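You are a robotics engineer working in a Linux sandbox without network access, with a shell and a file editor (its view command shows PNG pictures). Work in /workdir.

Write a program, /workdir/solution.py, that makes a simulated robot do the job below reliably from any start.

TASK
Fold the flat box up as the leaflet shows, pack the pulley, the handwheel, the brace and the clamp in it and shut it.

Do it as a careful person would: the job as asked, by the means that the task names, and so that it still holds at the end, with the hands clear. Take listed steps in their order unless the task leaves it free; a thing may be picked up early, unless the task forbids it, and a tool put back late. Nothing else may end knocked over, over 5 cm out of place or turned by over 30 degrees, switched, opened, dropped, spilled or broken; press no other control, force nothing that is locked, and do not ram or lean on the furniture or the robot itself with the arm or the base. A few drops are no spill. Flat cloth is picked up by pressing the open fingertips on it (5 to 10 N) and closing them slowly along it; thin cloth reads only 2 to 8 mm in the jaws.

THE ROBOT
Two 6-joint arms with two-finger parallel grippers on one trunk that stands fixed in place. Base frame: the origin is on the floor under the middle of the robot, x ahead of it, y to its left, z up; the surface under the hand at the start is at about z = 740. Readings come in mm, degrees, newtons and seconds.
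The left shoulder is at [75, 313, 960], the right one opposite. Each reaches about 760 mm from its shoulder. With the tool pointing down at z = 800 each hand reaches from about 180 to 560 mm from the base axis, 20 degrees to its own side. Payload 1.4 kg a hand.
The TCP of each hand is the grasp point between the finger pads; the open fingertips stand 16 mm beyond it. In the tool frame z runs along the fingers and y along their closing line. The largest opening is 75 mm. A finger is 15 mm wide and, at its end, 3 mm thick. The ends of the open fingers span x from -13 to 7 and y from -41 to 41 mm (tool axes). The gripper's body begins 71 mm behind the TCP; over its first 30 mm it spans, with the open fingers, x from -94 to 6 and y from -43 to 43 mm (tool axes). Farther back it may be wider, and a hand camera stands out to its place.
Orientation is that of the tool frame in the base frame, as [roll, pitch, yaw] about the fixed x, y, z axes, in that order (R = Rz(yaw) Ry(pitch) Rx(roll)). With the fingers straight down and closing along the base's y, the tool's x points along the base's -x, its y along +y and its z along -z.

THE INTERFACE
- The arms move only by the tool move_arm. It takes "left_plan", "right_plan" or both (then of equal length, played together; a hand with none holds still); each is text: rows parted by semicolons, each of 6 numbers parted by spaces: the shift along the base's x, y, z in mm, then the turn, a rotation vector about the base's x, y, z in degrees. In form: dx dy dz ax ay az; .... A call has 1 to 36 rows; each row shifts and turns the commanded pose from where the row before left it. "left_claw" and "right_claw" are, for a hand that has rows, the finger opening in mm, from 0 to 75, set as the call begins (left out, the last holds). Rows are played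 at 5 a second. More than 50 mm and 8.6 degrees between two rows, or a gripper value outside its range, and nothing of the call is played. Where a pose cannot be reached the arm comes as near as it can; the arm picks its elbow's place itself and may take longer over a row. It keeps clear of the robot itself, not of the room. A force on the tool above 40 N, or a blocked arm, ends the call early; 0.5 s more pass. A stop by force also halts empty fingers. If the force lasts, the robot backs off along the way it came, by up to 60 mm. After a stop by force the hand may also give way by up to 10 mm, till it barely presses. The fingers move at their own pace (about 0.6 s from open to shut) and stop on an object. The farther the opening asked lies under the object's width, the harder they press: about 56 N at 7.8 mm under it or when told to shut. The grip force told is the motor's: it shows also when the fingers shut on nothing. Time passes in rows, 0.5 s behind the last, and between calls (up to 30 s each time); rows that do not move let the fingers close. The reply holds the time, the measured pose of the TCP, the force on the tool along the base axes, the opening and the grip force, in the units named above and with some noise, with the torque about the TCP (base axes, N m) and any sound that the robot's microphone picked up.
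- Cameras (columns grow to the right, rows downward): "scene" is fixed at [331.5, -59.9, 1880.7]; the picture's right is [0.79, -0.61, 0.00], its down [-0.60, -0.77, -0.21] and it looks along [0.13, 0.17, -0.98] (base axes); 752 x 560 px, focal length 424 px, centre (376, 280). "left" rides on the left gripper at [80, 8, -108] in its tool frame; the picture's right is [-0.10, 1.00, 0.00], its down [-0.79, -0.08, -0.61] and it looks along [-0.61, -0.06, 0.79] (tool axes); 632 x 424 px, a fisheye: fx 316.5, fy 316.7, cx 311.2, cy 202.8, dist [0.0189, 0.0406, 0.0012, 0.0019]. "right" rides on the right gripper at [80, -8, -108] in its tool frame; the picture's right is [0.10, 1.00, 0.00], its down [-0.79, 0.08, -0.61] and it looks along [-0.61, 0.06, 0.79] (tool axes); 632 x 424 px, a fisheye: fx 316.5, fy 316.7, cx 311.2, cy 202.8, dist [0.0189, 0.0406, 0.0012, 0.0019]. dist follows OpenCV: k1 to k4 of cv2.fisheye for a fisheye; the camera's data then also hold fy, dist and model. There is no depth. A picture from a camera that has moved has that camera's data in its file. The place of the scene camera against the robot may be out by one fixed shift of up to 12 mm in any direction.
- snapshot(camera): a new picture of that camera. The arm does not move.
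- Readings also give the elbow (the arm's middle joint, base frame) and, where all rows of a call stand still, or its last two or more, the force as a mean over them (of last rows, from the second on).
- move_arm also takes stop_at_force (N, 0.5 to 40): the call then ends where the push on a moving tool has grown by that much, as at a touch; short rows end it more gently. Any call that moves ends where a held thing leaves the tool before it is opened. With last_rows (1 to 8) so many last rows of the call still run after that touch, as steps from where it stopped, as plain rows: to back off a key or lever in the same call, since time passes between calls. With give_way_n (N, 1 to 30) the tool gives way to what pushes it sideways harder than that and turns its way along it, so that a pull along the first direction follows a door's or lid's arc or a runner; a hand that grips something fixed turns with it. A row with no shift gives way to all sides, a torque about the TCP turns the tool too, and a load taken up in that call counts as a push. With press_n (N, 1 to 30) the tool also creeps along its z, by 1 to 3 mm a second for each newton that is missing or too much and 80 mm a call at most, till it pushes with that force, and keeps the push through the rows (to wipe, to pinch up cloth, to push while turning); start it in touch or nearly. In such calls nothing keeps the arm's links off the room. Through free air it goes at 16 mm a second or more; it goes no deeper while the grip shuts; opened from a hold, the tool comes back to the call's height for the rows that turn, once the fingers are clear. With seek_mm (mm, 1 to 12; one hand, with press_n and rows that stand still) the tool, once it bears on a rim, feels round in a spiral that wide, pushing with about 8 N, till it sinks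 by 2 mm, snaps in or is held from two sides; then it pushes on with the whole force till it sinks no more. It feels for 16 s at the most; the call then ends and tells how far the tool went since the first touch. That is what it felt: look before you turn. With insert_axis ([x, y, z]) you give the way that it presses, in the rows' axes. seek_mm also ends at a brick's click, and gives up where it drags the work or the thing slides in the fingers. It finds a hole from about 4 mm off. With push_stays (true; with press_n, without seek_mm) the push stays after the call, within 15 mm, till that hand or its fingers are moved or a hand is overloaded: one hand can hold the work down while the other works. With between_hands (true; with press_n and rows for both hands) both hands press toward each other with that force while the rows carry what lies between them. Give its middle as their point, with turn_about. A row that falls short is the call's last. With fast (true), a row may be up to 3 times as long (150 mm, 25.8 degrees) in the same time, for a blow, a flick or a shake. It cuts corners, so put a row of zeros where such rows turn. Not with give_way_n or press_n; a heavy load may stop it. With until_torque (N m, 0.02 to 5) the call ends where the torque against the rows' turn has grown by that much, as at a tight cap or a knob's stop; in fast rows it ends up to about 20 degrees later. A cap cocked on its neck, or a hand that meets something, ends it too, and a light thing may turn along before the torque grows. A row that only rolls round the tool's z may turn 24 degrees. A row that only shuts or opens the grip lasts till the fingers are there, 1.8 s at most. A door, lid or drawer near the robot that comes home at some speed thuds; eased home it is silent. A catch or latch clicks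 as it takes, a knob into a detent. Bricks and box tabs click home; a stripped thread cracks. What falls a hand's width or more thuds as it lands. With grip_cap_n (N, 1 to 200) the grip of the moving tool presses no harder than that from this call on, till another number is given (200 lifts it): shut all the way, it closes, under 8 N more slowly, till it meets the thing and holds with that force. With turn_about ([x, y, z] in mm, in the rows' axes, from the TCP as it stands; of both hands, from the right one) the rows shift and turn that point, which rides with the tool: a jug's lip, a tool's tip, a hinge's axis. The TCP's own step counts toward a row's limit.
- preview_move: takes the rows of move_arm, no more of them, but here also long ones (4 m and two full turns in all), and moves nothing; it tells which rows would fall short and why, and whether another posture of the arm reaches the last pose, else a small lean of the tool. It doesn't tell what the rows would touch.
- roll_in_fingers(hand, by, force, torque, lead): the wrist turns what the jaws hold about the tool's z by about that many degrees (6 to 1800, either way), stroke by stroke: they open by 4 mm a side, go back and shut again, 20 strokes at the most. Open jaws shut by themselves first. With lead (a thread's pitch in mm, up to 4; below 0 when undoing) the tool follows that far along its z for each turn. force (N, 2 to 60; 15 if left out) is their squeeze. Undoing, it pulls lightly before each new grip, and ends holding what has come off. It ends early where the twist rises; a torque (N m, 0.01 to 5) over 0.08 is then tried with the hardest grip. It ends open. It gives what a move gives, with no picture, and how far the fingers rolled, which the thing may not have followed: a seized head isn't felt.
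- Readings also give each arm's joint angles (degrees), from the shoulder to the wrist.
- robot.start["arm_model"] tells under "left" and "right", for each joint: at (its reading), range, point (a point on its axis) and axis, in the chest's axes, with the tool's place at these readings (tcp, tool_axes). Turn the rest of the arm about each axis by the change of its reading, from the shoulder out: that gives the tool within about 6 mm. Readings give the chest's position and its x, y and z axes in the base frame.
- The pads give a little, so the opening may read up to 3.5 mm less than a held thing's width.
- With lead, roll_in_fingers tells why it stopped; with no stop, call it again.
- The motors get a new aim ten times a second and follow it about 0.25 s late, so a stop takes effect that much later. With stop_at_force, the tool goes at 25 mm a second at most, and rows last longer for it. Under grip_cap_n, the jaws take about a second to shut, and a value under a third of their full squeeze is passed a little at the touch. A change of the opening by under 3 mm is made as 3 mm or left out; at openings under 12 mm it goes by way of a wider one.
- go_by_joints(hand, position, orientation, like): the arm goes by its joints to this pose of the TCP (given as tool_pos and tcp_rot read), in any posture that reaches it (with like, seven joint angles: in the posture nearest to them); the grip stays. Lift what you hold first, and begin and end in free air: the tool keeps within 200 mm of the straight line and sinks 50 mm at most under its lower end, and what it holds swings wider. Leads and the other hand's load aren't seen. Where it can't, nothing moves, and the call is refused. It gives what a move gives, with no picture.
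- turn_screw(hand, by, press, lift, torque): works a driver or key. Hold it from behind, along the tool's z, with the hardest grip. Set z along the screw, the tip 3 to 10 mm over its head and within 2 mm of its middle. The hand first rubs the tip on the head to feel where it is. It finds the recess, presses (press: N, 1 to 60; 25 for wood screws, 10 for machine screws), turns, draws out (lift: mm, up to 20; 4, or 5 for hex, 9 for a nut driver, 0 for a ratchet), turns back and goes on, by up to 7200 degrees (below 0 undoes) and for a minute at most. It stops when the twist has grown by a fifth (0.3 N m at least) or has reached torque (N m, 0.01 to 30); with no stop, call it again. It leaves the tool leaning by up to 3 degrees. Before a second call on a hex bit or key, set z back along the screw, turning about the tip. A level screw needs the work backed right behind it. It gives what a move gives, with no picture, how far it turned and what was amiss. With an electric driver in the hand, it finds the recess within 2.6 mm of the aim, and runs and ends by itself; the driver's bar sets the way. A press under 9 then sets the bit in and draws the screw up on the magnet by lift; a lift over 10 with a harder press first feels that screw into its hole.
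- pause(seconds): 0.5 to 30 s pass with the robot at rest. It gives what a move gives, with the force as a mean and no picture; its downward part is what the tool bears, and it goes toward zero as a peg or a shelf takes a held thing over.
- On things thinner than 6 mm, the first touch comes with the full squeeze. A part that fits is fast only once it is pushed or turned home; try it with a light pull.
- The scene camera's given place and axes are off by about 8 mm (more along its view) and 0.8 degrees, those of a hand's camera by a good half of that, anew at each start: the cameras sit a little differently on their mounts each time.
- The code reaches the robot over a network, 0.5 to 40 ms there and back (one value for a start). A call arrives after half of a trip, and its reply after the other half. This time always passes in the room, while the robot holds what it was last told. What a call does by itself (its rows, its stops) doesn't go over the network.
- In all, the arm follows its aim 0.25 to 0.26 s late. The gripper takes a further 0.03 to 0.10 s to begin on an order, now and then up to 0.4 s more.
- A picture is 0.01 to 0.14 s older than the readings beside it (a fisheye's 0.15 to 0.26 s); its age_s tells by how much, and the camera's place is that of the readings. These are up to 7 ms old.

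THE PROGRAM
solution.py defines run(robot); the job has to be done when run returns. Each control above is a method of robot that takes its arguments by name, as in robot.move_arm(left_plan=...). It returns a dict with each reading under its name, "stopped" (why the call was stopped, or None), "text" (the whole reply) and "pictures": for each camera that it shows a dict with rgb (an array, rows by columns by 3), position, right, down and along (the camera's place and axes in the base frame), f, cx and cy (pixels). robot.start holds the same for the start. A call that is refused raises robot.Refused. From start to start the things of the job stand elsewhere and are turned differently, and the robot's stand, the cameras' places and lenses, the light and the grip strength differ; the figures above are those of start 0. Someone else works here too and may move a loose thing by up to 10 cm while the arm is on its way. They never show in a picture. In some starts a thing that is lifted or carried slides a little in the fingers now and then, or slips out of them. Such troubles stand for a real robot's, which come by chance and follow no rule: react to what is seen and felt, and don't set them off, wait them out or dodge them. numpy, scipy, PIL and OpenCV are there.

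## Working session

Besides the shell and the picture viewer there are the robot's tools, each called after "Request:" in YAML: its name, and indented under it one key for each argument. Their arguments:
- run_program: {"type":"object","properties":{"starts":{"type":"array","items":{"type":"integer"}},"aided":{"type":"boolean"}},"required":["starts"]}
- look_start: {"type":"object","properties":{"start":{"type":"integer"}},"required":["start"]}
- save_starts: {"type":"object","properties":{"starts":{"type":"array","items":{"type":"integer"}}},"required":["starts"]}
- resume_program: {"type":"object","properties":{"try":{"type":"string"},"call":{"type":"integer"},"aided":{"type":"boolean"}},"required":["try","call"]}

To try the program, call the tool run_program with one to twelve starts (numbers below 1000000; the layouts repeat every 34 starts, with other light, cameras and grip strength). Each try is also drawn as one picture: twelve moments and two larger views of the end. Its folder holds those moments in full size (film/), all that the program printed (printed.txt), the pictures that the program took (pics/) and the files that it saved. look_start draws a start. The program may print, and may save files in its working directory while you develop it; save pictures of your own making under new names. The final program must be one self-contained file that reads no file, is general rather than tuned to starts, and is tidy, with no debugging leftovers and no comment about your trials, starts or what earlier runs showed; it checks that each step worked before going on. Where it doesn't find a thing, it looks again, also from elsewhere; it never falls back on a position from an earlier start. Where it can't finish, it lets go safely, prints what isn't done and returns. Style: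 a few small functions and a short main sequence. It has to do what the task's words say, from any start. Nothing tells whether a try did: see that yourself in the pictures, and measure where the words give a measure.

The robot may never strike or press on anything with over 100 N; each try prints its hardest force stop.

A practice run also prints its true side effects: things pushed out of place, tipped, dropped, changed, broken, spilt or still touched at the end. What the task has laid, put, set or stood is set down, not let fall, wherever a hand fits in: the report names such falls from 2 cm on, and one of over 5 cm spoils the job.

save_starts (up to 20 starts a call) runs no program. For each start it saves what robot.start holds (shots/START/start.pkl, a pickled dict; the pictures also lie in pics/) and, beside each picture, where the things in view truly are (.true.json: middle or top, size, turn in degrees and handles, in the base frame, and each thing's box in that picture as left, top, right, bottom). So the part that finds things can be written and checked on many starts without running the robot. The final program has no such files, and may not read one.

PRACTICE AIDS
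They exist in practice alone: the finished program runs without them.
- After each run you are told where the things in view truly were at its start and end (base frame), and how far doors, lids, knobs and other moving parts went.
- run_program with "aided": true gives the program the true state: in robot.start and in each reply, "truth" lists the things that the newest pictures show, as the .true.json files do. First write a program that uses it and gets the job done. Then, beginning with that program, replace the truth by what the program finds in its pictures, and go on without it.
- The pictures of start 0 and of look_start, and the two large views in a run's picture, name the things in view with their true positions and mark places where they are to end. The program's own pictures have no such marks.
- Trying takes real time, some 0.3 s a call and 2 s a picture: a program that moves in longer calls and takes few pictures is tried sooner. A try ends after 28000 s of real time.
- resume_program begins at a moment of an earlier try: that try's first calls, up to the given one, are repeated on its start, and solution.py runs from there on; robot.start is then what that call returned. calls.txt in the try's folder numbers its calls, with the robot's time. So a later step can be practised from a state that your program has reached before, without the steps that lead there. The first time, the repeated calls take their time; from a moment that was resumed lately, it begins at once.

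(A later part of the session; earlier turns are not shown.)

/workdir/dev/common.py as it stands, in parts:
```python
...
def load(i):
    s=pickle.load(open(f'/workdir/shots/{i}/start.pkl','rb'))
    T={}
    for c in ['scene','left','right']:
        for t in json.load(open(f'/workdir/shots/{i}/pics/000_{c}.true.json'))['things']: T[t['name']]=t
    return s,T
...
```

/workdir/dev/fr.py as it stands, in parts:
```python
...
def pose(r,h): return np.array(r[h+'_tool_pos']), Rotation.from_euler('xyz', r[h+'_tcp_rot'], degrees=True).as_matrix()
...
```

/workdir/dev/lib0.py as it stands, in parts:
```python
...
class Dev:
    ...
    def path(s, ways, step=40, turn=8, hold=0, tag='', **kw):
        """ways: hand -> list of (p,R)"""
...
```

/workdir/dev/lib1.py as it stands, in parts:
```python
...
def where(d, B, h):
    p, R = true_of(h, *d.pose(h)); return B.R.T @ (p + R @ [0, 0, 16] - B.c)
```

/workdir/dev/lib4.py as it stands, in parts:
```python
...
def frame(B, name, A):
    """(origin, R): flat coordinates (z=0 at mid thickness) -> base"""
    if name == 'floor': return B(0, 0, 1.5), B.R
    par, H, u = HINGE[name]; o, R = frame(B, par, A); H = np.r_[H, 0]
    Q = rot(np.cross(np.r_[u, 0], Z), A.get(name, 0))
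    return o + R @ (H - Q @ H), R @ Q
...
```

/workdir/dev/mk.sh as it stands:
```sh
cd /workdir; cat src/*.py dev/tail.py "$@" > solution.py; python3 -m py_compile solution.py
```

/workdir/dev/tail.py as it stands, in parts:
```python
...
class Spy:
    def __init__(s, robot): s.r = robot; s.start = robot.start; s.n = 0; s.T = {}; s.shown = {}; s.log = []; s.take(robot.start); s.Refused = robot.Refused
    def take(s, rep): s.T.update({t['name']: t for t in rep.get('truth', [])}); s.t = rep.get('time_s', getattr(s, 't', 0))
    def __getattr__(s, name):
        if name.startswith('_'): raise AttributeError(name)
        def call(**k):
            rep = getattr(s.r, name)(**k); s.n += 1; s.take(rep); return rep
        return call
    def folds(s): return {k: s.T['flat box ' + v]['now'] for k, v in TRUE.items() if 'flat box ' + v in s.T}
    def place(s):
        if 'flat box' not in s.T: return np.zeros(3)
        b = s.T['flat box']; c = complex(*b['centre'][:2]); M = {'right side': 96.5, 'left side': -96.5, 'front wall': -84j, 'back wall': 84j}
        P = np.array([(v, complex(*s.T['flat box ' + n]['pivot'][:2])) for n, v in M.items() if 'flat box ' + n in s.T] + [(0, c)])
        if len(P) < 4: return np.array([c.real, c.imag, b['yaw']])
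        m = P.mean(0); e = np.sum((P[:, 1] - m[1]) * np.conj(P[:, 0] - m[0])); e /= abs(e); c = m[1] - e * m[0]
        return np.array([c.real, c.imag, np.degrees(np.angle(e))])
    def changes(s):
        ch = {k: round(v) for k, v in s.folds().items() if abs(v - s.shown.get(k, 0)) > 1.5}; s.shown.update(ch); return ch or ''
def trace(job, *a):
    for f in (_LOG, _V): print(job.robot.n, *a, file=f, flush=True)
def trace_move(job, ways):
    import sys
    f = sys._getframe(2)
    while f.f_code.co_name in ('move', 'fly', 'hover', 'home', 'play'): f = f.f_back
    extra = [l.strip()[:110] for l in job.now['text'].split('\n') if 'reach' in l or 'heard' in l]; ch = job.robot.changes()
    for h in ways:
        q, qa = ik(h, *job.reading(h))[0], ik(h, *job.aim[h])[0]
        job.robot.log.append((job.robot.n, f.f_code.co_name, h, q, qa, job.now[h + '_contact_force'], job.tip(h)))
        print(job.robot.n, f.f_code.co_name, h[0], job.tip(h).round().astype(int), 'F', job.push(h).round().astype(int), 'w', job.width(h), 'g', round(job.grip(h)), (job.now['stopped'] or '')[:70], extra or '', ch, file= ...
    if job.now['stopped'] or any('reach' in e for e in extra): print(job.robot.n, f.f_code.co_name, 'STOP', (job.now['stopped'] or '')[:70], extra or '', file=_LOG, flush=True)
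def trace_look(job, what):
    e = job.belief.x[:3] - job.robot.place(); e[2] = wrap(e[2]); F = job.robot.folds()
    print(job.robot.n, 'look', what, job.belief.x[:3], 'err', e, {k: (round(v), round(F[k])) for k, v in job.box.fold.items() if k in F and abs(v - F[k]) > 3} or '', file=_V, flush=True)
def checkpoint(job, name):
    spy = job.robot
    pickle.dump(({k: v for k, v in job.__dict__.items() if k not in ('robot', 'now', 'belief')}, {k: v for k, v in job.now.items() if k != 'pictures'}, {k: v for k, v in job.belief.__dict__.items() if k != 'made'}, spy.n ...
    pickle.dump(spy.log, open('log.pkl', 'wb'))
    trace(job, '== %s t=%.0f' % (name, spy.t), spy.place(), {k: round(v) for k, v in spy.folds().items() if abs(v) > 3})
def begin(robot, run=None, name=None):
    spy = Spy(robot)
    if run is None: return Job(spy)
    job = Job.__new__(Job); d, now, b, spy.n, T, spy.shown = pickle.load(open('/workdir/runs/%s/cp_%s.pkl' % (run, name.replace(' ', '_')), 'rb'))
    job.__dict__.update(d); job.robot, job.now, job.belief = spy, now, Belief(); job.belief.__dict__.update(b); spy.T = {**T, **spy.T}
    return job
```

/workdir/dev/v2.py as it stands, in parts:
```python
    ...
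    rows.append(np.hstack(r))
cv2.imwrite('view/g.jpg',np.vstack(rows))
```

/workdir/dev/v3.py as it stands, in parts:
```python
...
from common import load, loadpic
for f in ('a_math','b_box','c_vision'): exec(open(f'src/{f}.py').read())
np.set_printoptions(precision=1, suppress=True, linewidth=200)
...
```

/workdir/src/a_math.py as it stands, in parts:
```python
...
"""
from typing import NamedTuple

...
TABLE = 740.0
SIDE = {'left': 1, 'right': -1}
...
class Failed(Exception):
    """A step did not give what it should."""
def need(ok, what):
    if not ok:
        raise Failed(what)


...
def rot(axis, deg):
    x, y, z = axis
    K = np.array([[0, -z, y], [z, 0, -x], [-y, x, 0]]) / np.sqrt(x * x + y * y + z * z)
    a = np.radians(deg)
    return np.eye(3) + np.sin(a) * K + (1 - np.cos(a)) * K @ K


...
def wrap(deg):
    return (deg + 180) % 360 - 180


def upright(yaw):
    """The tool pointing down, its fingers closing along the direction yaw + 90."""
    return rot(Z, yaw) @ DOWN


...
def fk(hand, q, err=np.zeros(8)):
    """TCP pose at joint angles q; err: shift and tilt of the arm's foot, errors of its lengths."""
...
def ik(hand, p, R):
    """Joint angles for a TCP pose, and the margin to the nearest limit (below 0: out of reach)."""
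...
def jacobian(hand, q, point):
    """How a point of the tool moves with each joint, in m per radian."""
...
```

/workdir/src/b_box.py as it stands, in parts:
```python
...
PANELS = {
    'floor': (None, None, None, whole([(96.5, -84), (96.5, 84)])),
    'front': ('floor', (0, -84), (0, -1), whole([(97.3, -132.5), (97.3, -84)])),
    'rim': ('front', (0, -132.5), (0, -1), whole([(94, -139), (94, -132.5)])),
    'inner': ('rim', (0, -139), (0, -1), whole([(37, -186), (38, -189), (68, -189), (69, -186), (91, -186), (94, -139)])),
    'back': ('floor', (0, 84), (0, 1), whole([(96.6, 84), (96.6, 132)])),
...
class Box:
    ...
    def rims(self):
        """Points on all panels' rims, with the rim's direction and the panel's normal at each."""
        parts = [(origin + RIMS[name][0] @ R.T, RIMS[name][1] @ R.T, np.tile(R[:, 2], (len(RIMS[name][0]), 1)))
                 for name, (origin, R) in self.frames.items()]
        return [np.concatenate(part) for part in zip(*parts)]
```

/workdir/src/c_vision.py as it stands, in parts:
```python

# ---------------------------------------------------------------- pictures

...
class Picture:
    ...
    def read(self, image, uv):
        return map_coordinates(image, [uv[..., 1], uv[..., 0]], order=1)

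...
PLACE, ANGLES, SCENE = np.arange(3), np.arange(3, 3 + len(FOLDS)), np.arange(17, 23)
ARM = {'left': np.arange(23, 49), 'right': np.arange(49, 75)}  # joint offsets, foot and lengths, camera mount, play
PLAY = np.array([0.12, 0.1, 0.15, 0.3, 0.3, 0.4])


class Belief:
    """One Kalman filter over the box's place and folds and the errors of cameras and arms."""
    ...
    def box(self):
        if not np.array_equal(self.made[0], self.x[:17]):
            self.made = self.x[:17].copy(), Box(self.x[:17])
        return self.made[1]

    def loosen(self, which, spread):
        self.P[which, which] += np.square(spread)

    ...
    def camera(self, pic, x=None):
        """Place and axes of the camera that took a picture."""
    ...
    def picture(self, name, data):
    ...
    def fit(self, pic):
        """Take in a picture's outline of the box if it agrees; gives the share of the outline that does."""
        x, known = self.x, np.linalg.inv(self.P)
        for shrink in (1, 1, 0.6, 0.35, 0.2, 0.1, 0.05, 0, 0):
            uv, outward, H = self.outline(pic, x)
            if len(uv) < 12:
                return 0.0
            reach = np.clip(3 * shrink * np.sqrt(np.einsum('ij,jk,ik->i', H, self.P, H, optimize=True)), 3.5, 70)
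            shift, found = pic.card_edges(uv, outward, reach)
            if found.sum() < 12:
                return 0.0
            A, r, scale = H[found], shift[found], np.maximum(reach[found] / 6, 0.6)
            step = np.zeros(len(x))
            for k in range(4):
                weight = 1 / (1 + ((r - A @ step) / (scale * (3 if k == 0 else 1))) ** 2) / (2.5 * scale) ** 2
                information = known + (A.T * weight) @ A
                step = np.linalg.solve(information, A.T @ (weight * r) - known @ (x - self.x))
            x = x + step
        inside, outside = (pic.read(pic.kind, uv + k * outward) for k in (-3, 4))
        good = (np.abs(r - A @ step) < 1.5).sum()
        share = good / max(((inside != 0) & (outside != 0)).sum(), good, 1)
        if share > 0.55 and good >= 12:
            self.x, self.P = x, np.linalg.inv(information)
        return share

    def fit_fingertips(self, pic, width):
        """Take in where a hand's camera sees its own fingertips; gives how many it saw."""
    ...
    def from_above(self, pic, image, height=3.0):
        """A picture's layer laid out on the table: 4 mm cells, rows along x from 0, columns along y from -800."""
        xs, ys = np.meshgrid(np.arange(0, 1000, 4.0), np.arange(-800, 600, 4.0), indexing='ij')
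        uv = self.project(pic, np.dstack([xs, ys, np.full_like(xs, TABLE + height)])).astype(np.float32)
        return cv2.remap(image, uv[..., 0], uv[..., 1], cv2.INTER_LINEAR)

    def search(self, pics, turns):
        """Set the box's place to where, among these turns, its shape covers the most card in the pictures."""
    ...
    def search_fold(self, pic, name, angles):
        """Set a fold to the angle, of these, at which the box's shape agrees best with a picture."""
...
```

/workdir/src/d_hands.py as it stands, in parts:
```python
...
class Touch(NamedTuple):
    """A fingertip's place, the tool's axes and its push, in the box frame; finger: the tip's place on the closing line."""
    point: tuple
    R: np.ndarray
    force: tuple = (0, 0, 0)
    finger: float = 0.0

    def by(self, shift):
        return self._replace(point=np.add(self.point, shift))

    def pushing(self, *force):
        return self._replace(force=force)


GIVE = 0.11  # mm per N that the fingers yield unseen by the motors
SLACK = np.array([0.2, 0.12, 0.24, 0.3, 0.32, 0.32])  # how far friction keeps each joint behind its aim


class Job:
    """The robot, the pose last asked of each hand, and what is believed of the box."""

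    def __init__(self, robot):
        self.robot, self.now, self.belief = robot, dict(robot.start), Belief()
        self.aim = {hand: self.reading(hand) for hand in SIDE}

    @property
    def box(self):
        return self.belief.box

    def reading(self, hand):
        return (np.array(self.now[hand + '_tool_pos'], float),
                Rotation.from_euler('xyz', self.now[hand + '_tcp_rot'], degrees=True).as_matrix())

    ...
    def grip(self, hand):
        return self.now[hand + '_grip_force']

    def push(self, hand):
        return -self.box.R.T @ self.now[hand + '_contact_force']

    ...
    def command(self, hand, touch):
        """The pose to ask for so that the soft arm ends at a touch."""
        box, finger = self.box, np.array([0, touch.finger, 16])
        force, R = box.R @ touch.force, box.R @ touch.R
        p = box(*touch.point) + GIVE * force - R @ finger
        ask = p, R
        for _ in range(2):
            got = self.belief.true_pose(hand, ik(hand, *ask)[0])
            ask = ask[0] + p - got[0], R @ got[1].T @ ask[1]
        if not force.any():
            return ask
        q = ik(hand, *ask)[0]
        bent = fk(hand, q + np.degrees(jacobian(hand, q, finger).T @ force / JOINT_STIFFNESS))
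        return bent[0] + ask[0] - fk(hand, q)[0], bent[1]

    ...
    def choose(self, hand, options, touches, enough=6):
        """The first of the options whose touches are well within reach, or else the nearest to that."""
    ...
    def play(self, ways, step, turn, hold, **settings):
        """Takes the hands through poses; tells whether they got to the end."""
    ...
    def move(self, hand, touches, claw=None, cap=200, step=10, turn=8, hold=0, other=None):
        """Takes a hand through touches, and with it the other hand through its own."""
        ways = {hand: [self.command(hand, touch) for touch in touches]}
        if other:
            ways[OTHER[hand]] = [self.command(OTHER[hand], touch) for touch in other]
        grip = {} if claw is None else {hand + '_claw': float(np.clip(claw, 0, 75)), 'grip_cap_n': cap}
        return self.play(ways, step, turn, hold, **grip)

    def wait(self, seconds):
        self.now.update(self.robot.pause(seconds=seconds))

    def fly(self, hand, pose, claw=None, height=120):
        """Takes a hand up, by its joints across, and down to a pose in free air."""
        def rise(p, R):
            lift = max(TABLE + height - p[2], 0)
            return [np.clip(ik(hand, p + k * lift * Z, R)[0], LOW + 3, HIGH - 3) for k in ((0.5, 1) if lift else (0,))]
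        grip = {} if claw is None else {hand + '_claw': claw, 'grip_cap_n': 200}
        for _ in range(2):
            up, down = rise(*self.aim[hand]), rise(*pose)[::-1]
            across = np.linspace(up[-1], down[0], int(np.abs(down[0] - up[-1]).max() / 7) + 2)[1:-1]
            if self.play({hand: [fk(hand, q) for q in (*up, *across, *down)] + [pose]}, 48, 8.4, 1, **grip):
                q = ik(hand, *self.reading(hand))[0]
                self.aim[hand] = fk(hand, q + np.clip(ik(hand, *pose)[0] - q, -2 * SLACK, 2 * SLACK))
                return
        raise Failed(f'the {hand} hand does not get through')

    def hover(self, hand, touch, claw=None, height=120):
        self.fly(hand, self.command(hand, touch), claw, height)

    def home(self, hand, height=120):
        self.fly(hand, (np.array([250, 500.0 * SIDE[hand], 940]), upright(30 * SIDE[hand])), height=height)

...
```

```bash
cd /workdir; cat > dev/m1.py <<'E'
import sys; sys.path.insert(0,'dev')
from common import load
for f in ('a_math','b_box','c_vision'): exec(open(f'src/{f}.py').read())
tiles=[]
for i in range(34):
    s,T=load(i); b=Belief(); pic=b.picture('scene',s['pictures']['scene'])
    im=b.from_above(pic,pic.data['rgb'])[10:215,30:310][::-1,::-1,::-1].copy()
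    cv2.putText(im,str(i),(3,16),0,.6,(0,255,255),2)
    for x in (200,400,600): cv2.line(im,(0,214-x//4),(6,214-x//4),(0,0,255),1)
    for y in (-400,-200,0,200): cv2.line(im,(309-(y+800)//4,198),(309-(y+800)//4,205),(0,0,255),1)
    tiles.append(im)
tiles+= [0*im]*2
cv2.imwrite('view/g.jpg',np.vstack([np.hstack(tiles[k:k+6]) for k in range(0,36,6)]),[1,88])
E
python3 dev/m1.py
```

```text
(no output)
```

View /workdir/view/g.jpg

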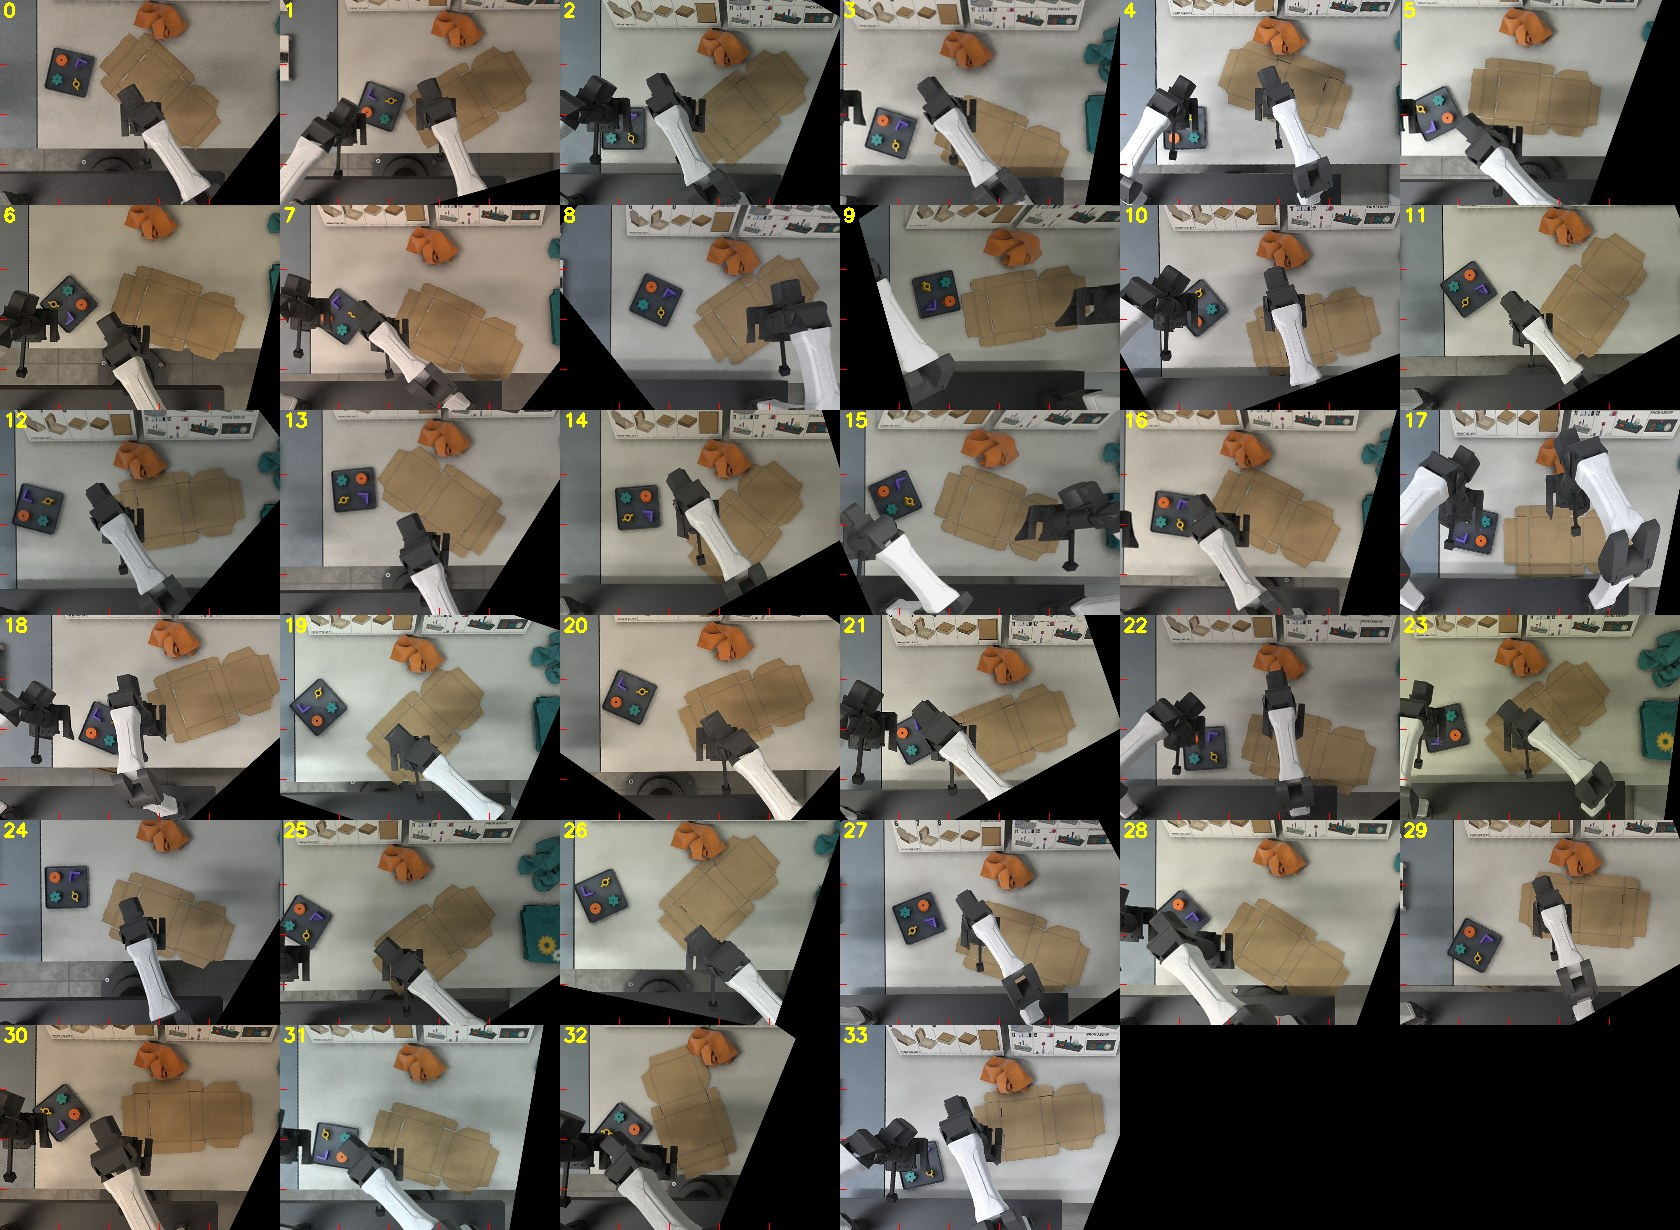

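```bash
cd /workdir; cat > src/e_table.py <<'E'


# ---------------------------------------------------------------- what lies on the table

PARTS = {'pulley': (1.27, 0.0), 'handwheel': (-0.86, 0.41), 'brace': (-0.58, -0.46), 'clamp': (1.23, 0.40)}
PART_TOP, TRAY_SIZE = 22.0, 170.0


def cells(points):
    """Columns and rows of base-frame points in a view from above."""
    return np.round((np.asarray(points)[..., 1::-1] + [800, 0]) / 4).astype(np.int32)


def coloured_like(pic, part):
    """Which pixels of a picture have a part's colour, strong or pale."""
    colour = np.array(PARTS[part]) * [1, 2]
    seen = pic.colour * [1, 2]
    strength = seen @ colour / (colour @ colour)
    off = np.linalg.norm(seen - strength[..., None] * colour, axis=2)
    return ((strength > 0.5) & (off < 0.1 + 0.25 * strength) & (pic.light > 18)).astype(np.float32)


def spots_of(belief, pic, part):
    """Middles of the patches in a picture that have a part's colour and size."""
    mask = (belief.from_above(pic, coloured_like(pic, part), PART_TOP - 4) > 0.4).astype(np.uint8)
    mask = cv2.morphologyEx(mask, cv2.MORPH_CLOSE, np.ones((4, 4), np.uint8), anchor=(1, 1))
    _, _, stats, middles = cv2.connectedComponentsWithStats(mask)
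    return [np.array([4 * v, 4 * u - 800]) for (u, v), (_, _, w, h, area) in zip(middles, stats)
            if area > 15 and 6 < max(w, h) < 21]


def parts_in(belief, pic):
    """The places of the four parts if a picture shows them together, else None."""
    groups = np.array(list(product(*(spots_of(belief, pic, part) for part in PARTS))))
    if len(groups):
        spread = np.linalg.norm(groups - groups.mean(1, keepdims=True), axis=2).max(1)
        if spread.min() < 130:
            return dict(zip(PARTS, groups[spread.argmin()]))
    return None


def front_edge(belief, pic):
    """The x at which the bright table top begins."""
    light = belief.from_above(pic, np.where(pic.kind > 0, 0, pic.light), 0)[:, 75:275]
    with np.errstate(all='ignore'):
        rise = np.where((light[6:] > 62) & (light[:-6] > 5), np.log(light[6:] / light[:-6]), np.nan)[:85]
    steep = np.array([(row > 0.2).sum() / max(np.isfinite(row).sum(), 40) for row in rise])
    return 4.0 * np.nonzero(steep > 0.8 * min(steep.max(), 0.7))[0].max() + 4


def clutter_in(belief, pics, parts):
    """Cells of the table that coloured things or the parts' tray take up."""
    clutter = 0
    for pic in pics:
        warm, green = pic.colour[..., 0], pic.colour[..., 1]
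        odd = ((warm > 0.85) | (warm < -0.4) | (np.abs(green) > 0.25)) & (pic.light > 20)
        clutter = clutter + (belief.from_above(pic, odd.astype(np.float32), 10) > 0.6)
    clutter = cv2.morphologyEx((clutter > 0).astype(np.uint8), cv2.MORPH_OPEN, np.ones((3, 3), np.uint8))
    middle, _, turn = cv2.minAreaRect(cells(list(parts.values())))
    corners = cv2.boxPoints((middle, (TRAY_SIZE / 4, TRAY_SIZE / 4), turn))
    return cv2.fillPoly(clutter, [corners.round().astype(np.int32)], 1)
E
sed -i 's/^from typing import NamedTuple/from itertools import product\nfrom typing import NamedTuple/' src/a_math.py
cat > dev/m2.py <<'E'
import sys; sys.path.insert(0,'dev')
from common import load
for f in ('a_math','b_box','c_vision','e_table'): exec(open(f'src/{f}.py').read())
out=[]
for i in range(34):
    s,T=load(i); b=Belief(); pic=b.picture('scene',s['pictures']['scene']); P=parts_in(b,pic)
    n=[len(spots_of(b,pic,p)) for p in PARTS]; vis=sum(p in T for p in PARTS)
    out.append('%d e%d %s v%d %s'%(i,front_edge(b,pic),''.join(map(str,n)),vis,'-' if P is None else int(max(np.linalg.norm(P[p]-T[p]['centre'][:2]) for p in PARTS if p in T))))
print(' | '.join(out))
E
python3 dev/m2.py; grep -h "push(\|pin_at(" dev/e1[0-9].py dev/e2[0-3].py | cut -c1-250 | tail -8
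```

```text
0 e268 3211 v4 20 | 1 e248 1211 v4 25 | 2 e208 0311 v4 - | 3 e192 2211 v4 7 | 4 e204 1201 v4 - | 5 e236 1411 v4 20 | 6 e284 1311 v4 22 | 7 e188 1211 v4 - | 8 e200 1212 v4 6 | 9 e236 1312 v4 29 | 10 e212 3602 v4 - | 11 e260 1412 v4 23 | 12 e184 2311 v4 20 | 13 e236 1211 v4 25 | 14 e196 1311 v4 13 | 15 e196 1411 v4 14 | 16 e192 2211 v4 12 | 17 e204 1510 v4 - | 18 e252 1210 v4 - | 19 e196 1311 v4 21 | 20 e232 1212 v4 18 | 21 e196 1310 v4 - | 22 e200 2212 v4 15 | 23 e220 2211 v4 - | 24 e296 1311 v4 15 | 25 e180 2112 v4 30 | 26 e260 1411 v4 10 | 27 e192 1312 v4 27 | 28 e196 2110 v4 - | 29 e200 1311 v4 10 | 30 e200 1411 v4 12 | 31 e200 1311 v4 24 | 32 e256 1101 v4 - | 33 e196 0401 v4 -
```

```bash
cd /workdir; python3 - <<'E'
p='/workdir/src/d_hands.py'; s=open(p).read()
s=s.replace('''    """A fingertip's place, the tool's axes and its push, in the box frame; finger: the tip's place on the closing line."""
    point: tuple
    R: np.ndarray
    force: tuple = (0, 0, 0)
    finger: float = 0.0
''','''    """A fingertip's place, the tool's axes and its push, in the box frame."""
    point: tuple
    R: np.ndarray
    force: tuple = (0, 0, 0)
    finger: float = 0.0  # where that tip is on the closing line
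    spill: float = 0.0  # how far from it, along that line, the push acts
''')
s=s.replace("jacobian(hand, q, finger).T @ force","jacobian(hand, q, finger + touch.spill * Y).T @ force")
s=s.replace('''        return self._replace(force=force)

''','''        return self._replace(force=force)


class Plane:
    """Touches in an upright plane through a point of the box frame; the fingers close along its way."""

    def __init__(self, origin, way, flip, lean):
        self.origin, self.way = np.array([*origin, 0.0]), np.array([*way, 0.0])
        self.R = rot(self.way, lean) @ upright(np.degrees(np.arctan2(way[1], way[0])) - 90 * flip)
        self.flip = flip

    def __call__(self, x, z, pitch, finger=0.0, force=(0, 0), spill=0.0):
        """x, finger and the force's first part count along the way; at a positive pitch the tips point that way."""
        return Touch(self.origin + x * self.way + (z - 0.5) * Z, rot(np.cross(self.way, Z), pitch) @ self.R,
                     force[0] * self.way + force[1] * Z, self.flip * finger, self.flip * spill)

    def tip(self, job, hand, finger):
        place = job.tip(hand, self.flip * finger) - self.origin
        return place @ self.way, place[2]

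''')
s=s.replace('''            if self.play({hand: [fk(hand, q) for q in (*up, *across, *down)] + [pose]}, 48, 8.4, 1, **grip):
                q = ik(hand, *self.reading(hand))[0]
                self.aim[hand] = fk(hand, q + np.clip(ik(hand, *pose)[0] - q, -2 * SLACK, 2 * SLACK))
                return
        raise Failed(f'the {hand} hand does not get through')
''','''            if self.play({hand: [fk(hand, q) for q in (*up, *across, *down)] + [pose]}, 48, 8.4, 1, **grip):
                q = ik(hand, *self.reading(hand))[0]
                self.aim[hand] = fk(hand, q + np.clip(ik(hand, *pose)[0] - q, -SLACK, SLACK))
                return
            need(not self.now['stopped'], f'the {hand} hand has met something')
            if np.linalg.norm(self.aim[hand][0] - pose[0]) < 20:
                return
        raise Failed(f'the {hand} hand does not get through')
''')
s=s.replace("SLACK = np.array([0.2, 0.12, 0.24, 0.3, 0.32, 0.32])","SLACK = np.array([0.25, 0.3, 0.35, 0.35, 0.35, 0.4])")
s=s.replace('''        self.aim = {hand: self.reading(hand) for hand in SIDE}

''','''        self.aim = {hand: self.reading(hand) for hand in SIDE}
        self.parts, self.edge, self.room = {}, None, None

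''',1)
s+='''
    def look(self, hand, folds=None):
        """Brings the belief up to date from a hand's picture; folds: the angles that some folds may have come to."""
        pic = self.picture(hand)
        for spread in (0.5, 6, 15):
            self.belief.loosen(PLACE, [spread, spread, spread / 4])
            for name, angles in (folds or {}).items():
                self.belief.search_fold(pic, name, angles)
            share = self.belief.fit(pic)
            if share > AGREES:
                break
        trace_look(self, '%s %.2f/%d' % (hand, share, spread))  # dev
        need(share > AGREES, 'the box is not as expected')
        return pic

    def approach(self, hand, touch, claw, height=120):
        """Brings a hand to a touch in free air and makes sure from there where the box is."""
        for _ in range(3):
            self.hover(hand, touch, claw, height)
            before = self.box(*touch.point)
            self.look(hand)
            if np.linalg.norm(self.box(*touch.point) - before) < 12:
                return

    def view(self, hand, target, ways, height=130):
        """A touch from which the hand's camera looks at a spot of the box frame, along one of these directions."""
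        outward = self.box.R.T @ (self.box(*target, 0) - [60, 300 * SIDE[hand], TABLE])
        outward /= np.linalg.norm(outward)

        def poses(tilt, way):
            point = [*target, height] - 90 * rot(Z, way) @ X - 2 * tilt * outward
            return [Touch(point, rot(np.cross(outward, Z), tilt) @ upright(way))]
        return poses(*self.choose(hand, product((0, 10, -10, 20, 35), ways), poses, 9))[0]
'''
open(p,'w').write(s)
p='/workdir/src/c_vision.py'; s=open(p).read()
s=s.replace("if share > 0.55 and good >= 12:","if share > AGREES:").replace("share = good / max(((inside != 0) & (outside != 0)).sum(), good, 1)","share = good / max(((inside != 0) & (outside != 0)).sum(), good, 22)")
s=s.replace("PLAY = np.array([0.12, 0.1, 0.15, 0.3, 0.3, 0.4])\n","PLAY = np.array([0.12, 0.1, 0.15, 0.3, 0.3, 0.4])\nAGREES = 0.55  # the share of the box's outline that a picture has to bear out\n")
open(p,'w').write(s)
p='/workdir/dev/tail.py'; s=open(p).read()
s=s.replace("def take(s, rep): s.T.update({t['name']: t for t in rep.get('truth', [])}); s.t = rep.get('time_s', getattr(s, 't', 0))",
"""def take(s, rep):
        new = {t['name']: t for t in rep.get('truth', [])}; s.T.update(new); s.t = rep.get('time_s', getattr(s, 't', 0))
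        if 'flat box' in new: s.new = new""")
s=s.replace("""        if 'flat box' not in s.T: return np.zeros(3)
        b = s.T['flat box']""","""        if not hasattr(s, 'new'): return np.zeros(3)
        b = s.new['flat box']""").replace("complex(*s.T['flat box ' + n]['pivot'][:2])) for n, v in M.items() if 'flat box ' + n in s.T]","complex(*s.new['flat box ' + n]['pivot'][:2])) for n, v in M.items() if 'flat box ' + n in s.new]")
s=s.replace("if name.startswith('_'): raise","if name.startswith('_') or name == 'new': raise")
s=s.replace("('move', 'fly', 'hover', 'home', 'play')","('move', 'fly', 'hover', 'home', 'play', 'approach')")
open(p,'w').write(s)
E
cat > src/f_survey.py <<'E'


# ---------------------------------------------------------------- finding things and sliding the blank

MIDDLE = np.array([0, 70.0, 0])  # of the flat blank


def find_box(job):
    """Finds the box anew with the scene camera, and failing that with the right hand's."""
    for place in (None, (300, -150), (300, -350), (300, 50)):
        if place:
            job.fly('right', (np.array([*place, 950.0]), upright(0)), 75)
        pic = job.picture('right' if place else 'scene')
        job.belief.search([pic], range(0, 360, 3))
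        if job.belief.fit(pic) > AGREES:
            return pic
    raise Failed('the box is not to be seen')


def calibrate(job, hand, target):
    """Shows a hand's camera the box from several sides, which tells the errors of arm and camera."""
    pics = []
    for way, lean in ((0, 0), (-70, -15), (70, 15)):
        way += 180 - 35 * SIDE[hand]
        touch = job.view(hand, target, (way - job.box.yaw + 180 + turn for turn in (0, 30, -30)), 150)
        job.hover(hand, touch._replace(R=rot(job.box.R.T @ X, lean) @ touch.R), 75)
        pics.append(job.picture(hand))
        job.belief.fit_fingertips(pics[-1], job.width(hand))
        need(job.belief.fit(pics[-1]) > AGREES, 'the box is not as expected')
        trace_look(job, hand)  # dev
    return pics


def find_parts(job):
    """Finds the four parts with the scene camera, and where they are hidden from it with the left hand's."""
    for place in (None, (300, 250), (300, 50), (420, 150)):
        if place:
            job.fly('left', (np.array([*place, 950.0]), upright(0)), 75)
        parts = parts_in(job.belief, job.picture('left' if place else 'scene'))
        if parts:
            return parts
    raise Failed('the parts are not to be seen')


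def survey(job):
    job.home('right')
    job.home('left')
    pics = [find_box(job)]
    job.edge = front_edge(job.belief, pics[0])
    pics += calibrate(job, 'right', MIDDLE[:2])
    job.home('right')
    job.parts = find_parts(job)
    clutter = clutter_in(job.belief, pics, job.parts)
    job.room = 4 * (cv2.distanceTransform(1 - clutter, cv2.DIST_L2, 5) - cv2.distanceTransform(clutter, cv2.DIST_L2, 5))
    trace(job, 'edge', job.edge, 'parts', np.mean(list(job.parts.values()), 0))  # dev
    cv2.imwrite('map.png', np.maximum(job.belief.from_above(pics[0], pics[0].data['rgb'])[..., ::-1], 255 * clutter[..., None] * np.uint8([1, 0, 0]))[::-1, ::-1])  # dev


def footprint(job, extra=()):
    """Points of the box that lie low, and extra ones, in the box frame."""
    points = (job.box.rims()[0][::3] - job.box.centre) @ job.box.R
    return np.array([*points[points[:, 2] < 25, :2], *extra])


def crowding(job, poses, points):
    """For poses (x, y, yaw) of the box, how far these points of it come into what else lies on the table."""
    spots = (poses[..., :1] + 1j * poses[..., 1:2]) + np.exp(1j * np.radians(poses[..., 2:])) * (points @ [1, 1j])
    room = map_coordinates(job.room, [spots.real / 4, (spots.imag + 800) / 4], order=1, mode='nearest')
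    return (np.maximum(12 - room, 0) ** 2).sum(-1)


def free_place(job, x, y, least_x, extra=()):
    """The free pose, lid to the right, that is nearest to a wanted place."""
    x = max(x, least_x)
    poses = np.array(list(product(np.arange(max(x - 80, least_x), x + 41, 5), y + np.arange(-240, 121, 8), [180])))
    cost = 5 * crowding(job, poses, footprint(job, extra)) + (poses[:, 0] - x) ** 2 + (poses[:, 1] - y) ** 2 / 4
    return poses[cost.argmin()]


def middle_of(pose):
    return np.array([*(pose[:2] + (rot(Z, pose[2]) @ MIDDLE)[:2]), pose[2]])


def arrived(here, goal):
    return abs(here[0] - goal[0]) < 12 and abs(here[1] - goal[1]) < 20 and abs(wrap(here[2] - goal[2])) < 5


def next_stop(job, here, goal):
    """Where to slide the blank's middle next: straight to the goal, or by way of a spot with room to turn."""
    points, goal = footprint(job) - MIDDLE[:2], np.array([*goal[:2], here[2] + wrap(goal[2] - here[2])])

    def cost(route):
        stops = np.array([here, *route])
        poses = np.concatenate([np.linspace(a, b, 8)[1:] for a, b in zip(stops, stops[1:])])
        return crowding(job, poses, points).max() + np.abs(np.diff(stops, axis=0)[:, :2]).sum() + 300 * len(route)
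    spots = [here[:2], *product(job.edge + np.arange(90, 250, 30), range(-420, -50, 40))]
    route = min([[goal]] + [[(*spot, here[2]), (*spot, goal[2]), goal] for spot in spots], key=cost)
    stop = next((np.array(stop) for stop in route if not arrived(here, stop)), goal)
    return here + (stop - here) / max(abs(stop[2] - here[2]) / 65, 1)


def slide(job, goal):
    """Slides the blank to a pose, the fingertips pressed on two corners of its panels."""
    for _ in range(9):
        here = middle_of(job.belief.x[PLACE])
        if arrived(here, middle_of(goal)):
            return
        stop = next_stop(job, here, middle_of(goal))
        shift, turn = job.box.R.T @ [*(stop - here)[:2], 0], stop[2] - here[2]
        trace(job, 'slide', here, stop)  # dev

        def carried(end, half, flip, lean, pitch=0):
            first, second = np.array([138 * end, 86 * half]), np.array([88 * end, 132 * half])
            touch = Plane((first + second) / 2, (second - first) / np.linalg.norm(second - first), flip, lean)(0, 3, 0)
            return [Touch(rot(Z, k * turn) @ (touch.point - MIDDLE) + MIDDLE + k * shift, rot(Z, k * turn) @ touch.R)
                    for k in np.linspace(0, 1, 7)]

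        def usable(end, half, flip, lean):
            return (job.box.fold['near side' if end > 0 else 'far side'] < 4
                    and min(job.box(*touch.point)[0] for touch in carried(end, half, flip, lean)) > job.edge + 35)
        options = [(end, half, flip, lean) for lean, half, end, flip in product((0, 15, -15, 28, -28), *[(1, -1)] * 3)]
        options = [option for option in options if usable(*option)]
        need(options, 'no hold on the blank')
        way = carried(*job.choose('right', options, lambda *option: [t.by(30 * Z) for t in carried(*option)[::3]], 12))
        job.approach('right', way[0].by(35 * Z), 66)
        job.move('right', [way[0], way[0].pushing(0, 0, -10)], step=8)
        drag = [b.pushing(*(4 * (b.point - a.point) / max(np.linalg.norm(b.point - a.point), 3) - 10 * Z))
                for a, b in zip(way, way[1:])]
        job.move('right', drag + [way[-1].pushing(0, 0, -10), way[-1]], step=14, turn=5)
        job.move('right', [way[-1].by(60 * Z)], step=20)
        job.belief.x[PLACE] = *(stop[:2] - (rot(Z, stop[2]) @ MIDDLE)[:2]), stop[2]
        job.belief.loosen(PLACE, [10, 10, 5])
        job.hover('right', job.view('right', MIDDLE[:2], range(0, 360, 45)))
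        job.look('right')
    raise Failed('the blank does not slide into place')
E
cat > src/g_crease.py <<'E'


# ---------------------------------------------------------------- folding up the flat panels

# name: where the right hand takes the hinge, the panel's length, where the left holds the blank, the angles wanted
CREASES = {
    'far side': ((-96.5, 50), 48.2, (30, -70), (80, 96)),
    'near side': ((96.5, 50), 48.2, (-30, -70), (80, 96)),
    'far wing': ((-93.5, 240), 38.3, (0, 70), (88, 108)),
    'near wing': ((93.5, 240), 38.3, (-20, 70), (88, 108)),
    'flap': ((0, 290), 39.2, (-20, 60), (48, 68)),
}


def pin(job, hand, x, y, force):
    """Presses the card down with both fingertips, the hand leaning to its own side; gives the touch."""
    def pressed(lean, heading):
        R = rot(Z, heading * SIDE[hand]) @ rot(X, lean * SIDE[hand]) @ upright(90 * SIDE[hand])
        return [Touch((x, y, 2.5), R, (0, 0, -force)), Touch((x, y, 70), R)]
    touch, above = pressed(*job.choose(hand, ((42, 0), (42, 15), (45, 25), (35, 0), (25, 0)), pressed))
    job.approach(hand, above, 30)
    need(job.move(hand, [touch.pushing(0, 0, 0), touch], step=10), 'the hand cannot hold the card down')
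    return touch


def unpin(job, hand, touch):
    job.move(hand, [touch.pushing(0, 0, 0), Touch(touch.point - 40 * touch.R[:, 2] + 50 * Z, touch.R)], step=15)


def bite(job, at, length):
    """Lifts the edge of a flat panel with one finger while the other holds the card down; tells whether it did."""
    def pinned(pitch, width, pull=-7):
        return at(inner, level, pitch, -width / 2, (pull, -18))
    gap, pitch, level = 3.5, -4, 3
    for _ in range(4):
        outer, inner = length + gap, length + gap - 75
        job.move('right', [at(outer, 15, pitch, 37.5), at(outer, 4, pitch, 37.5), at(outer, 0, pitch, 37.5, (0, -2))]
                 + [at(inner, 3, pitch, -37.5, (0, -force), 15.5) for force in (9, 16)], step=6)
        before = at.tip(job, 'right', 37.5)[0]
        job.move('right', [at(inner, 3, pitch, -width / 2, (-1, -16), width / 2 - 26) for width in np.linspace(75, 68, 9)],
                 55, cap=10)
        if job.grip('right') > 4:
            break
        stuck = before - at.tip(job, 'right', job.width('right') / 2)[0] < 8
        pitch, gap = (pitch + 1.2, gap - 1) if stuck else (pitch - 1, gap + 2)
        job.move('right', [at(inner, 3, -2, -30, (0, -6)), at(inner, 3, -2, -30), at(inner, 20, -2, -37.5)], 75, step=8)
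    else:
        return False
    inner = at.tip(job, 'right', -job.width('right') / 2)[0] + 1
    for goal, squeeze in ((4, 5), (10, 8), (14, 5)):
        width = job.width('right')
        steps = [pinned(pitch + (goal - pitch) * k, width - k) for k in (0.25, 0.5, 0.75, 1)]
        if not job.move('right', steps, width - squeeze, cap=15) or job.grip('right') < 2:
            return False
        pitch, level = goal, level - np.clip((21 + job.push('right')[2]) / 3, -2, 2)
    return True


def on_panel(at, length, angle, outward, width, force=(0, 0)):
    """The touch of the outer finger on the back of a panel that stands at this angle."""
    c, s = np.cos(np.radians(angle)), np.sin(np.radians(angle))
    pitch = np.interp(angle, [45, 90, 120], [-outward, -min(outward, 5), 0])
    if angle < 90:
        deep = np.interp(angle, [25, 45, 90], [3, 8, 11])
        return at(length * c + 1.5 + deep * np.tan(np.radians(pitch)), 1.5 + length * s - deep, pitch, width / 2, force)
    return at((length - 12) * c + 1.5 * s, 1.5 + (length - 12) * s - 1.5 * c, pitch, width / 2, force)


def crease(job, name):
    """Folds a flat panel so far over that it springs back to the angle wanted."""
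    hinge, length, spot, (least, most) = CREASES[name]
    way, top = PANELS[name][2], min(10 + (least + most) / 2 / 0.62, 170)

    def reach(outward, lean, flip):
        at = Plane(hinge, way, flip, lean)
        return [at(length - 71, 3, 14, -33, (-7, -18)), at(length, 25, -outward, 33, (-7, 0)), at(-20, 15, 0, 33)]
    leans = (0, 10, -10, 20, -20) if way[1] else -way[0] * np.array([10, 0, 20, -10])
    outward, lean, flip = job.choose('right', product((12, 8, 4, 0), leans, (1, -1)), reach, 4)
    at = Plane(hinge, way, flip, lean)
    for _ in range(5):
        angle = job.box.fold[name]
        if least <= angle <= most:
            return
        held = pin(job, 'left', *spot, 24)
        job.approach('right', at(length + 4, 25, -4, 37.5), 75)
        if bite(job, at, length):
            width = job.width('right')
            x, z = at.tip(job, 'right', width / 2)
            job.move('right', [at(x, z, 14, width / 2, (-8, -6), -width), at(x, z, 8, width / 2, (-7, 0)),
                               at(x - 1, z + 2, -outward, width / 2, (-7, 2))], width, step=4, turn=4)
            for part in ((35, 45), (60, 75), (90, 105), (120, 135), (150, 165, 172)):  # dev
                job.move('right', [on_panel(at, length, a, outward, width, (np.interp(a, [105, 170], [-7, 0]), np.interp(a, [45, 60, 105, 170], [2, 0, 0, -9]))) for a in np.unique(np.minimum(part, top))], step=4, turn=4)  # dev
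                job.picture('scene'); trace(job, job.robot.changes(), job.robot.place())  # dev
                if part[-1] >= top: break  # dev
            job.wait(5)
            job.move('right', [on_panel(at, length, a, outward, width) for a in np.linspace(top, least - 10, 5)], step=12)
            job.move('right', [on_panel(at, length, least - 10, outward, 75).by(50 * Z)], 75, step=15)
        else:
            job.move('right', [at(length - 71, 3, 0, -37.5), at(length - 71, 50, 0, -37.5)], 75)
        unpin(job, 'left', held)
        along = np.degrees(np.arctan2(way[1], way[0])) + np.array([90, -90])
        job.hover('right', job.view('right', np.subtract(hinge, 50 * np.array(way)), along))
        job.belief.loosen(PLACE, [3, 3, 1])
        job.look('right', {name: range(0, 125, 5)})
        trace(job, name, round(job.box.fold[name]), 'truly', job.robot.folds().get(name))  # dev
        if job.box.fold[name] > 20: return  # dev
    raise Failed(f'the {name} does not stay up')
E
cat > dev/f2.py <<'E'
def run(robot):
    job = begin(robot)
    survey(job); checkpoint(job, 'survey')
    slide(job, free_place(job, 335, -200, job.edge + 60)); job.home('right'); calibrate(job, 'left', (0, -80)); checkpoint(job, 'A')
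    crease(job, 'far side'); checkpoint(job, 'far side'); crease(job, 'far wing'); checkpoint(job, 'far wing')
E
sh dev/mk.sh dev/f2.py
```

```text
(no output)
```

Request:
run_program:
  starts: [0]
  aided: true

```text
start 0: the program crashed; ended at 41 s after 18 calls; force stops 0; side effects: none; picture: runs/078_start0/film.png
truly, at the start (base frame, mm): flat box middle [519.0, -166.0, 741.0], turned 138.0 degrees; pulley middle [596.0, 177.0, 753.0], turned 166.0 degrees; flat box inside top [518.0, -167.0, 743.0], turned 138.0 degrees; handwheel middle [520.0, 195.0, 753.0], turned 176.0 degrees; brace middle [578.0, 101.0, 753.0], turned 158.0 degrees; clamp middle [502.0, 119.0, 753.0], turned -169.0 degrees; flat box right back ear middle [357.0, -164.0, 741.0], turned to 0.0 degrees (shut 90.0, open 0.0); flat box right side middle [430.0, -84.0, 741.0], turned to 0.0 degrees (shut 90.0, open 0.0); flat box right lid wing middle [293.0, -250.0, 741.0], turned to 0.0 degrees (shut 90.0, open 0.0); flat box back wall middle [446.0, -246.0, 741.0], turned to -0.0 degrees (shut 90.0, open 0.0); flat box lid middle [377.0, -322.0, 741.0], turned to 0.0 degrees (shut 90.0, open 0.0); flat box right front ear middle [504.0, -3.0, 741.0], turned to -0.0 degrees (shut 90.0, open 0.0); flat box lid flap middle [310.0, -395.0, 741.0], turned to 0.0 degrees (shut 90.0, open 0.0); flat box front wall middle [592.0, -86.0, 741.0], turned to -0.0 degrees (shut 90.0, open 0.0); flat box left back ear middle [535.0, -327.0, 741.0], turned to 0.0 degrees (shut 90.0, open 0.0); flat box wall top middle [611.0, -66.0, 741.0], turned to 0.0 degrees (shut 90.0, open 0.0)
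truly, at the end (base frame, mm): flat box middle [432.0, -167.0, 742.0], turned 148.0 degrees; pulley middle [596.0, 177.0, 753.0], turned 166.0 degrees; flat box inside top [431.0, -168.0, 743.0], turned 148.0 degrees; handwheel middle [520.0, 195.0, 753.0], turned 176.0 degrees; brace middle [578.0, 101.0, 753.0], turned 158.0 degrees; clamp middle [502.0, 119.0, 753.0], turned -169.0 degrees; flat box right back ear middle [272.0, -195.0, 742.0], turned to 0.0 degrees (shut 90.0, open 0.0); flat box right side middle [329.0, -103.0, 742.0], turned to 0.0 degrees (shut 90.0, open 0.0); flat box back wall middle [375.0, -259.0, 742.0], turned to -0.1 degrees (shut 90.0, open 0.0); flat box right lid wing middle [225.0, -291.0, 741.0], turned to 0.0 degrees (shut 90.0, open 0.0); flat box lid middle [320.0, -346.0, 741.0], turned to 0.0 degrees (shut 90.0, open 0.0); flat box right front ear middle [387.0, -10.0, 742.0], turned to 0.0 degrees (shut 90.0, open 0.0); flat box front wall middle [489.0, -75.0, 742.0], turned to 0.0 degrees (shut 90.0, open 0.0); flat box left back ear middle [477.0, -322.0, 742.0], turned to 0.0 degrees (shut 90.0, open 0.0); flat box left side middle [534.0, -230.0, 742.0], turned to 0.0 degrees (shut 90.0, open 0.0); flat box wall top middle [503.0, -51.0, 742.0], turned to -0.0 degrees (shut 90.0, open 0.0)
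truly, parts that move: flat box right back ear turns from 90 (shut) to 0 (open) degrees: 0 at the start, 0 to 0 on the way, 0 at the end; flat box right side turns from 90 (shut) to 0 (open) degrees: 0 at the start, 0 to 0 on the way, 0 at the end; flat box right lid wing turns from 90 (shut) to 0 (open) degrees: 0 at the start, 0 to 0 on the way, 0 at the end; flat box back wall turns from 90 (shut) to 0 (open) degrees: -0 at the start, -0.1 to -0 on the way, -0.1 at the end; flat box lid turns from 90 (shut) to 0 (open) degrees: 0 at the start, 0 to 0.1 on the way, 0 at the end; flat box right front ear turns from 90 (shut) to 0 (open) degrees: -0 at the start, -0 to -0 on the way, 0 at the end; flat box lid flap turns from 90 (shut) to 0 (open) degrees: 0 at the start, 0 to 0 on the way, 0 at the end; flat box front wall turns from 90 (shut) to 0 (open) degrees: -0 at the start, -0 to -0 on the way, 0 at the end
Traceback (most recent call last):
  File "solution.py", line 995, in run
    slide(job, free_place(job, 335, -200, job.edge + 60)); job.home('right'); calibrate(job, 'left', (0, -80)); checkpoint(job, 'A')
    ~~~~~^^^^^^^^^^^^^^^^^^^^^^^^^^^^^^^^^^^^^^^^^^^^^^^^
  File "solution.py", line 829, in slide
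    job.look('right')
    ~~~~~~~~^^^^^^^^^
  File "solution.py", line 614, in look
    need(share > AGREES, 'the box is not as expected')
    ~~~~^^^^^^^^^^^^^^^^^^^^^^^^^^^^^^^^^^^^^^^^^^^^^^
  File "solution.py", line 27, in need
    raise Failed(what)
<run_path>.Failed: the box is not as expected
```

```bash
cd /workdir; cat runs/078*/moves.txt | cut -c1-200 | head -120
```

```text
1 survey r [ 252 -500  182] F [0 0 0] w 75.0 g 0   
2 survey l [250 500 186] F [-2 -2 -1] w 75.0 g 0   
3 choose right (0, np.float64(257.4205878310355)) 22
4 calibrate r [ 20 159 152] F [1 1 0] w 75.0 g 0   
5 look right [ 522.5 -167.5  137.3] err [ 3.5 -1.5 -0.2] 
5 choose right (0, np.float64(187.74502802868156)) 23
6 calibrate r [ 90  82 150] F [ 1  0 -1] w 75.0 g 0   
7 look right [ 522.2 -167.5  137.2] err [ 3.2 -1.5 -0.3] 
7 choose right (0, np.float64(327.82298906732854)) 18
8 calibrate r [-75 119 150] F [1 3 0] w 75.0 g 0   
9 look right [ 522.6 -168.8  137.4] err [ 3.6 -2.8 -0.1] 
10 survey r [-25 430 185] F [ 3 -1  0] w 75.0 g 0   
11 edge 268.0 parts [551.5 141.6]
11 == survey t=26 [ 519. -166.  138.] {}
11 slide [ 475.2 -220.3  137.4] [ 333. -270.  180.]
11 choose right (-1, 1, -1, 0) 31
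12 slide r [-111  110   41] F [1 0 0] w 66.0 g 0   
13 look right 0.92/0 [ 521.9 -168.8  137.4] err [ 2.9 -2.8 -0.6] 
14 slide r [-112  109    2] F [ -4  -3 -14] w 65.8 g 0   
15 slide r [-48 143   5] F [ 3  4 -8] w 65.8 g 0   
16 slide r [-38 152  60] F [-1  0  2] w 66.0 g 0   
16 choose right (0, 90) 10
17 slide r [ -2 -20 128] F [1 1 0] w 66.0 g 0   
18 look right 0.00/15 [ 333. -200.  180.] err [-98.8 -33.2  31.9] 
```

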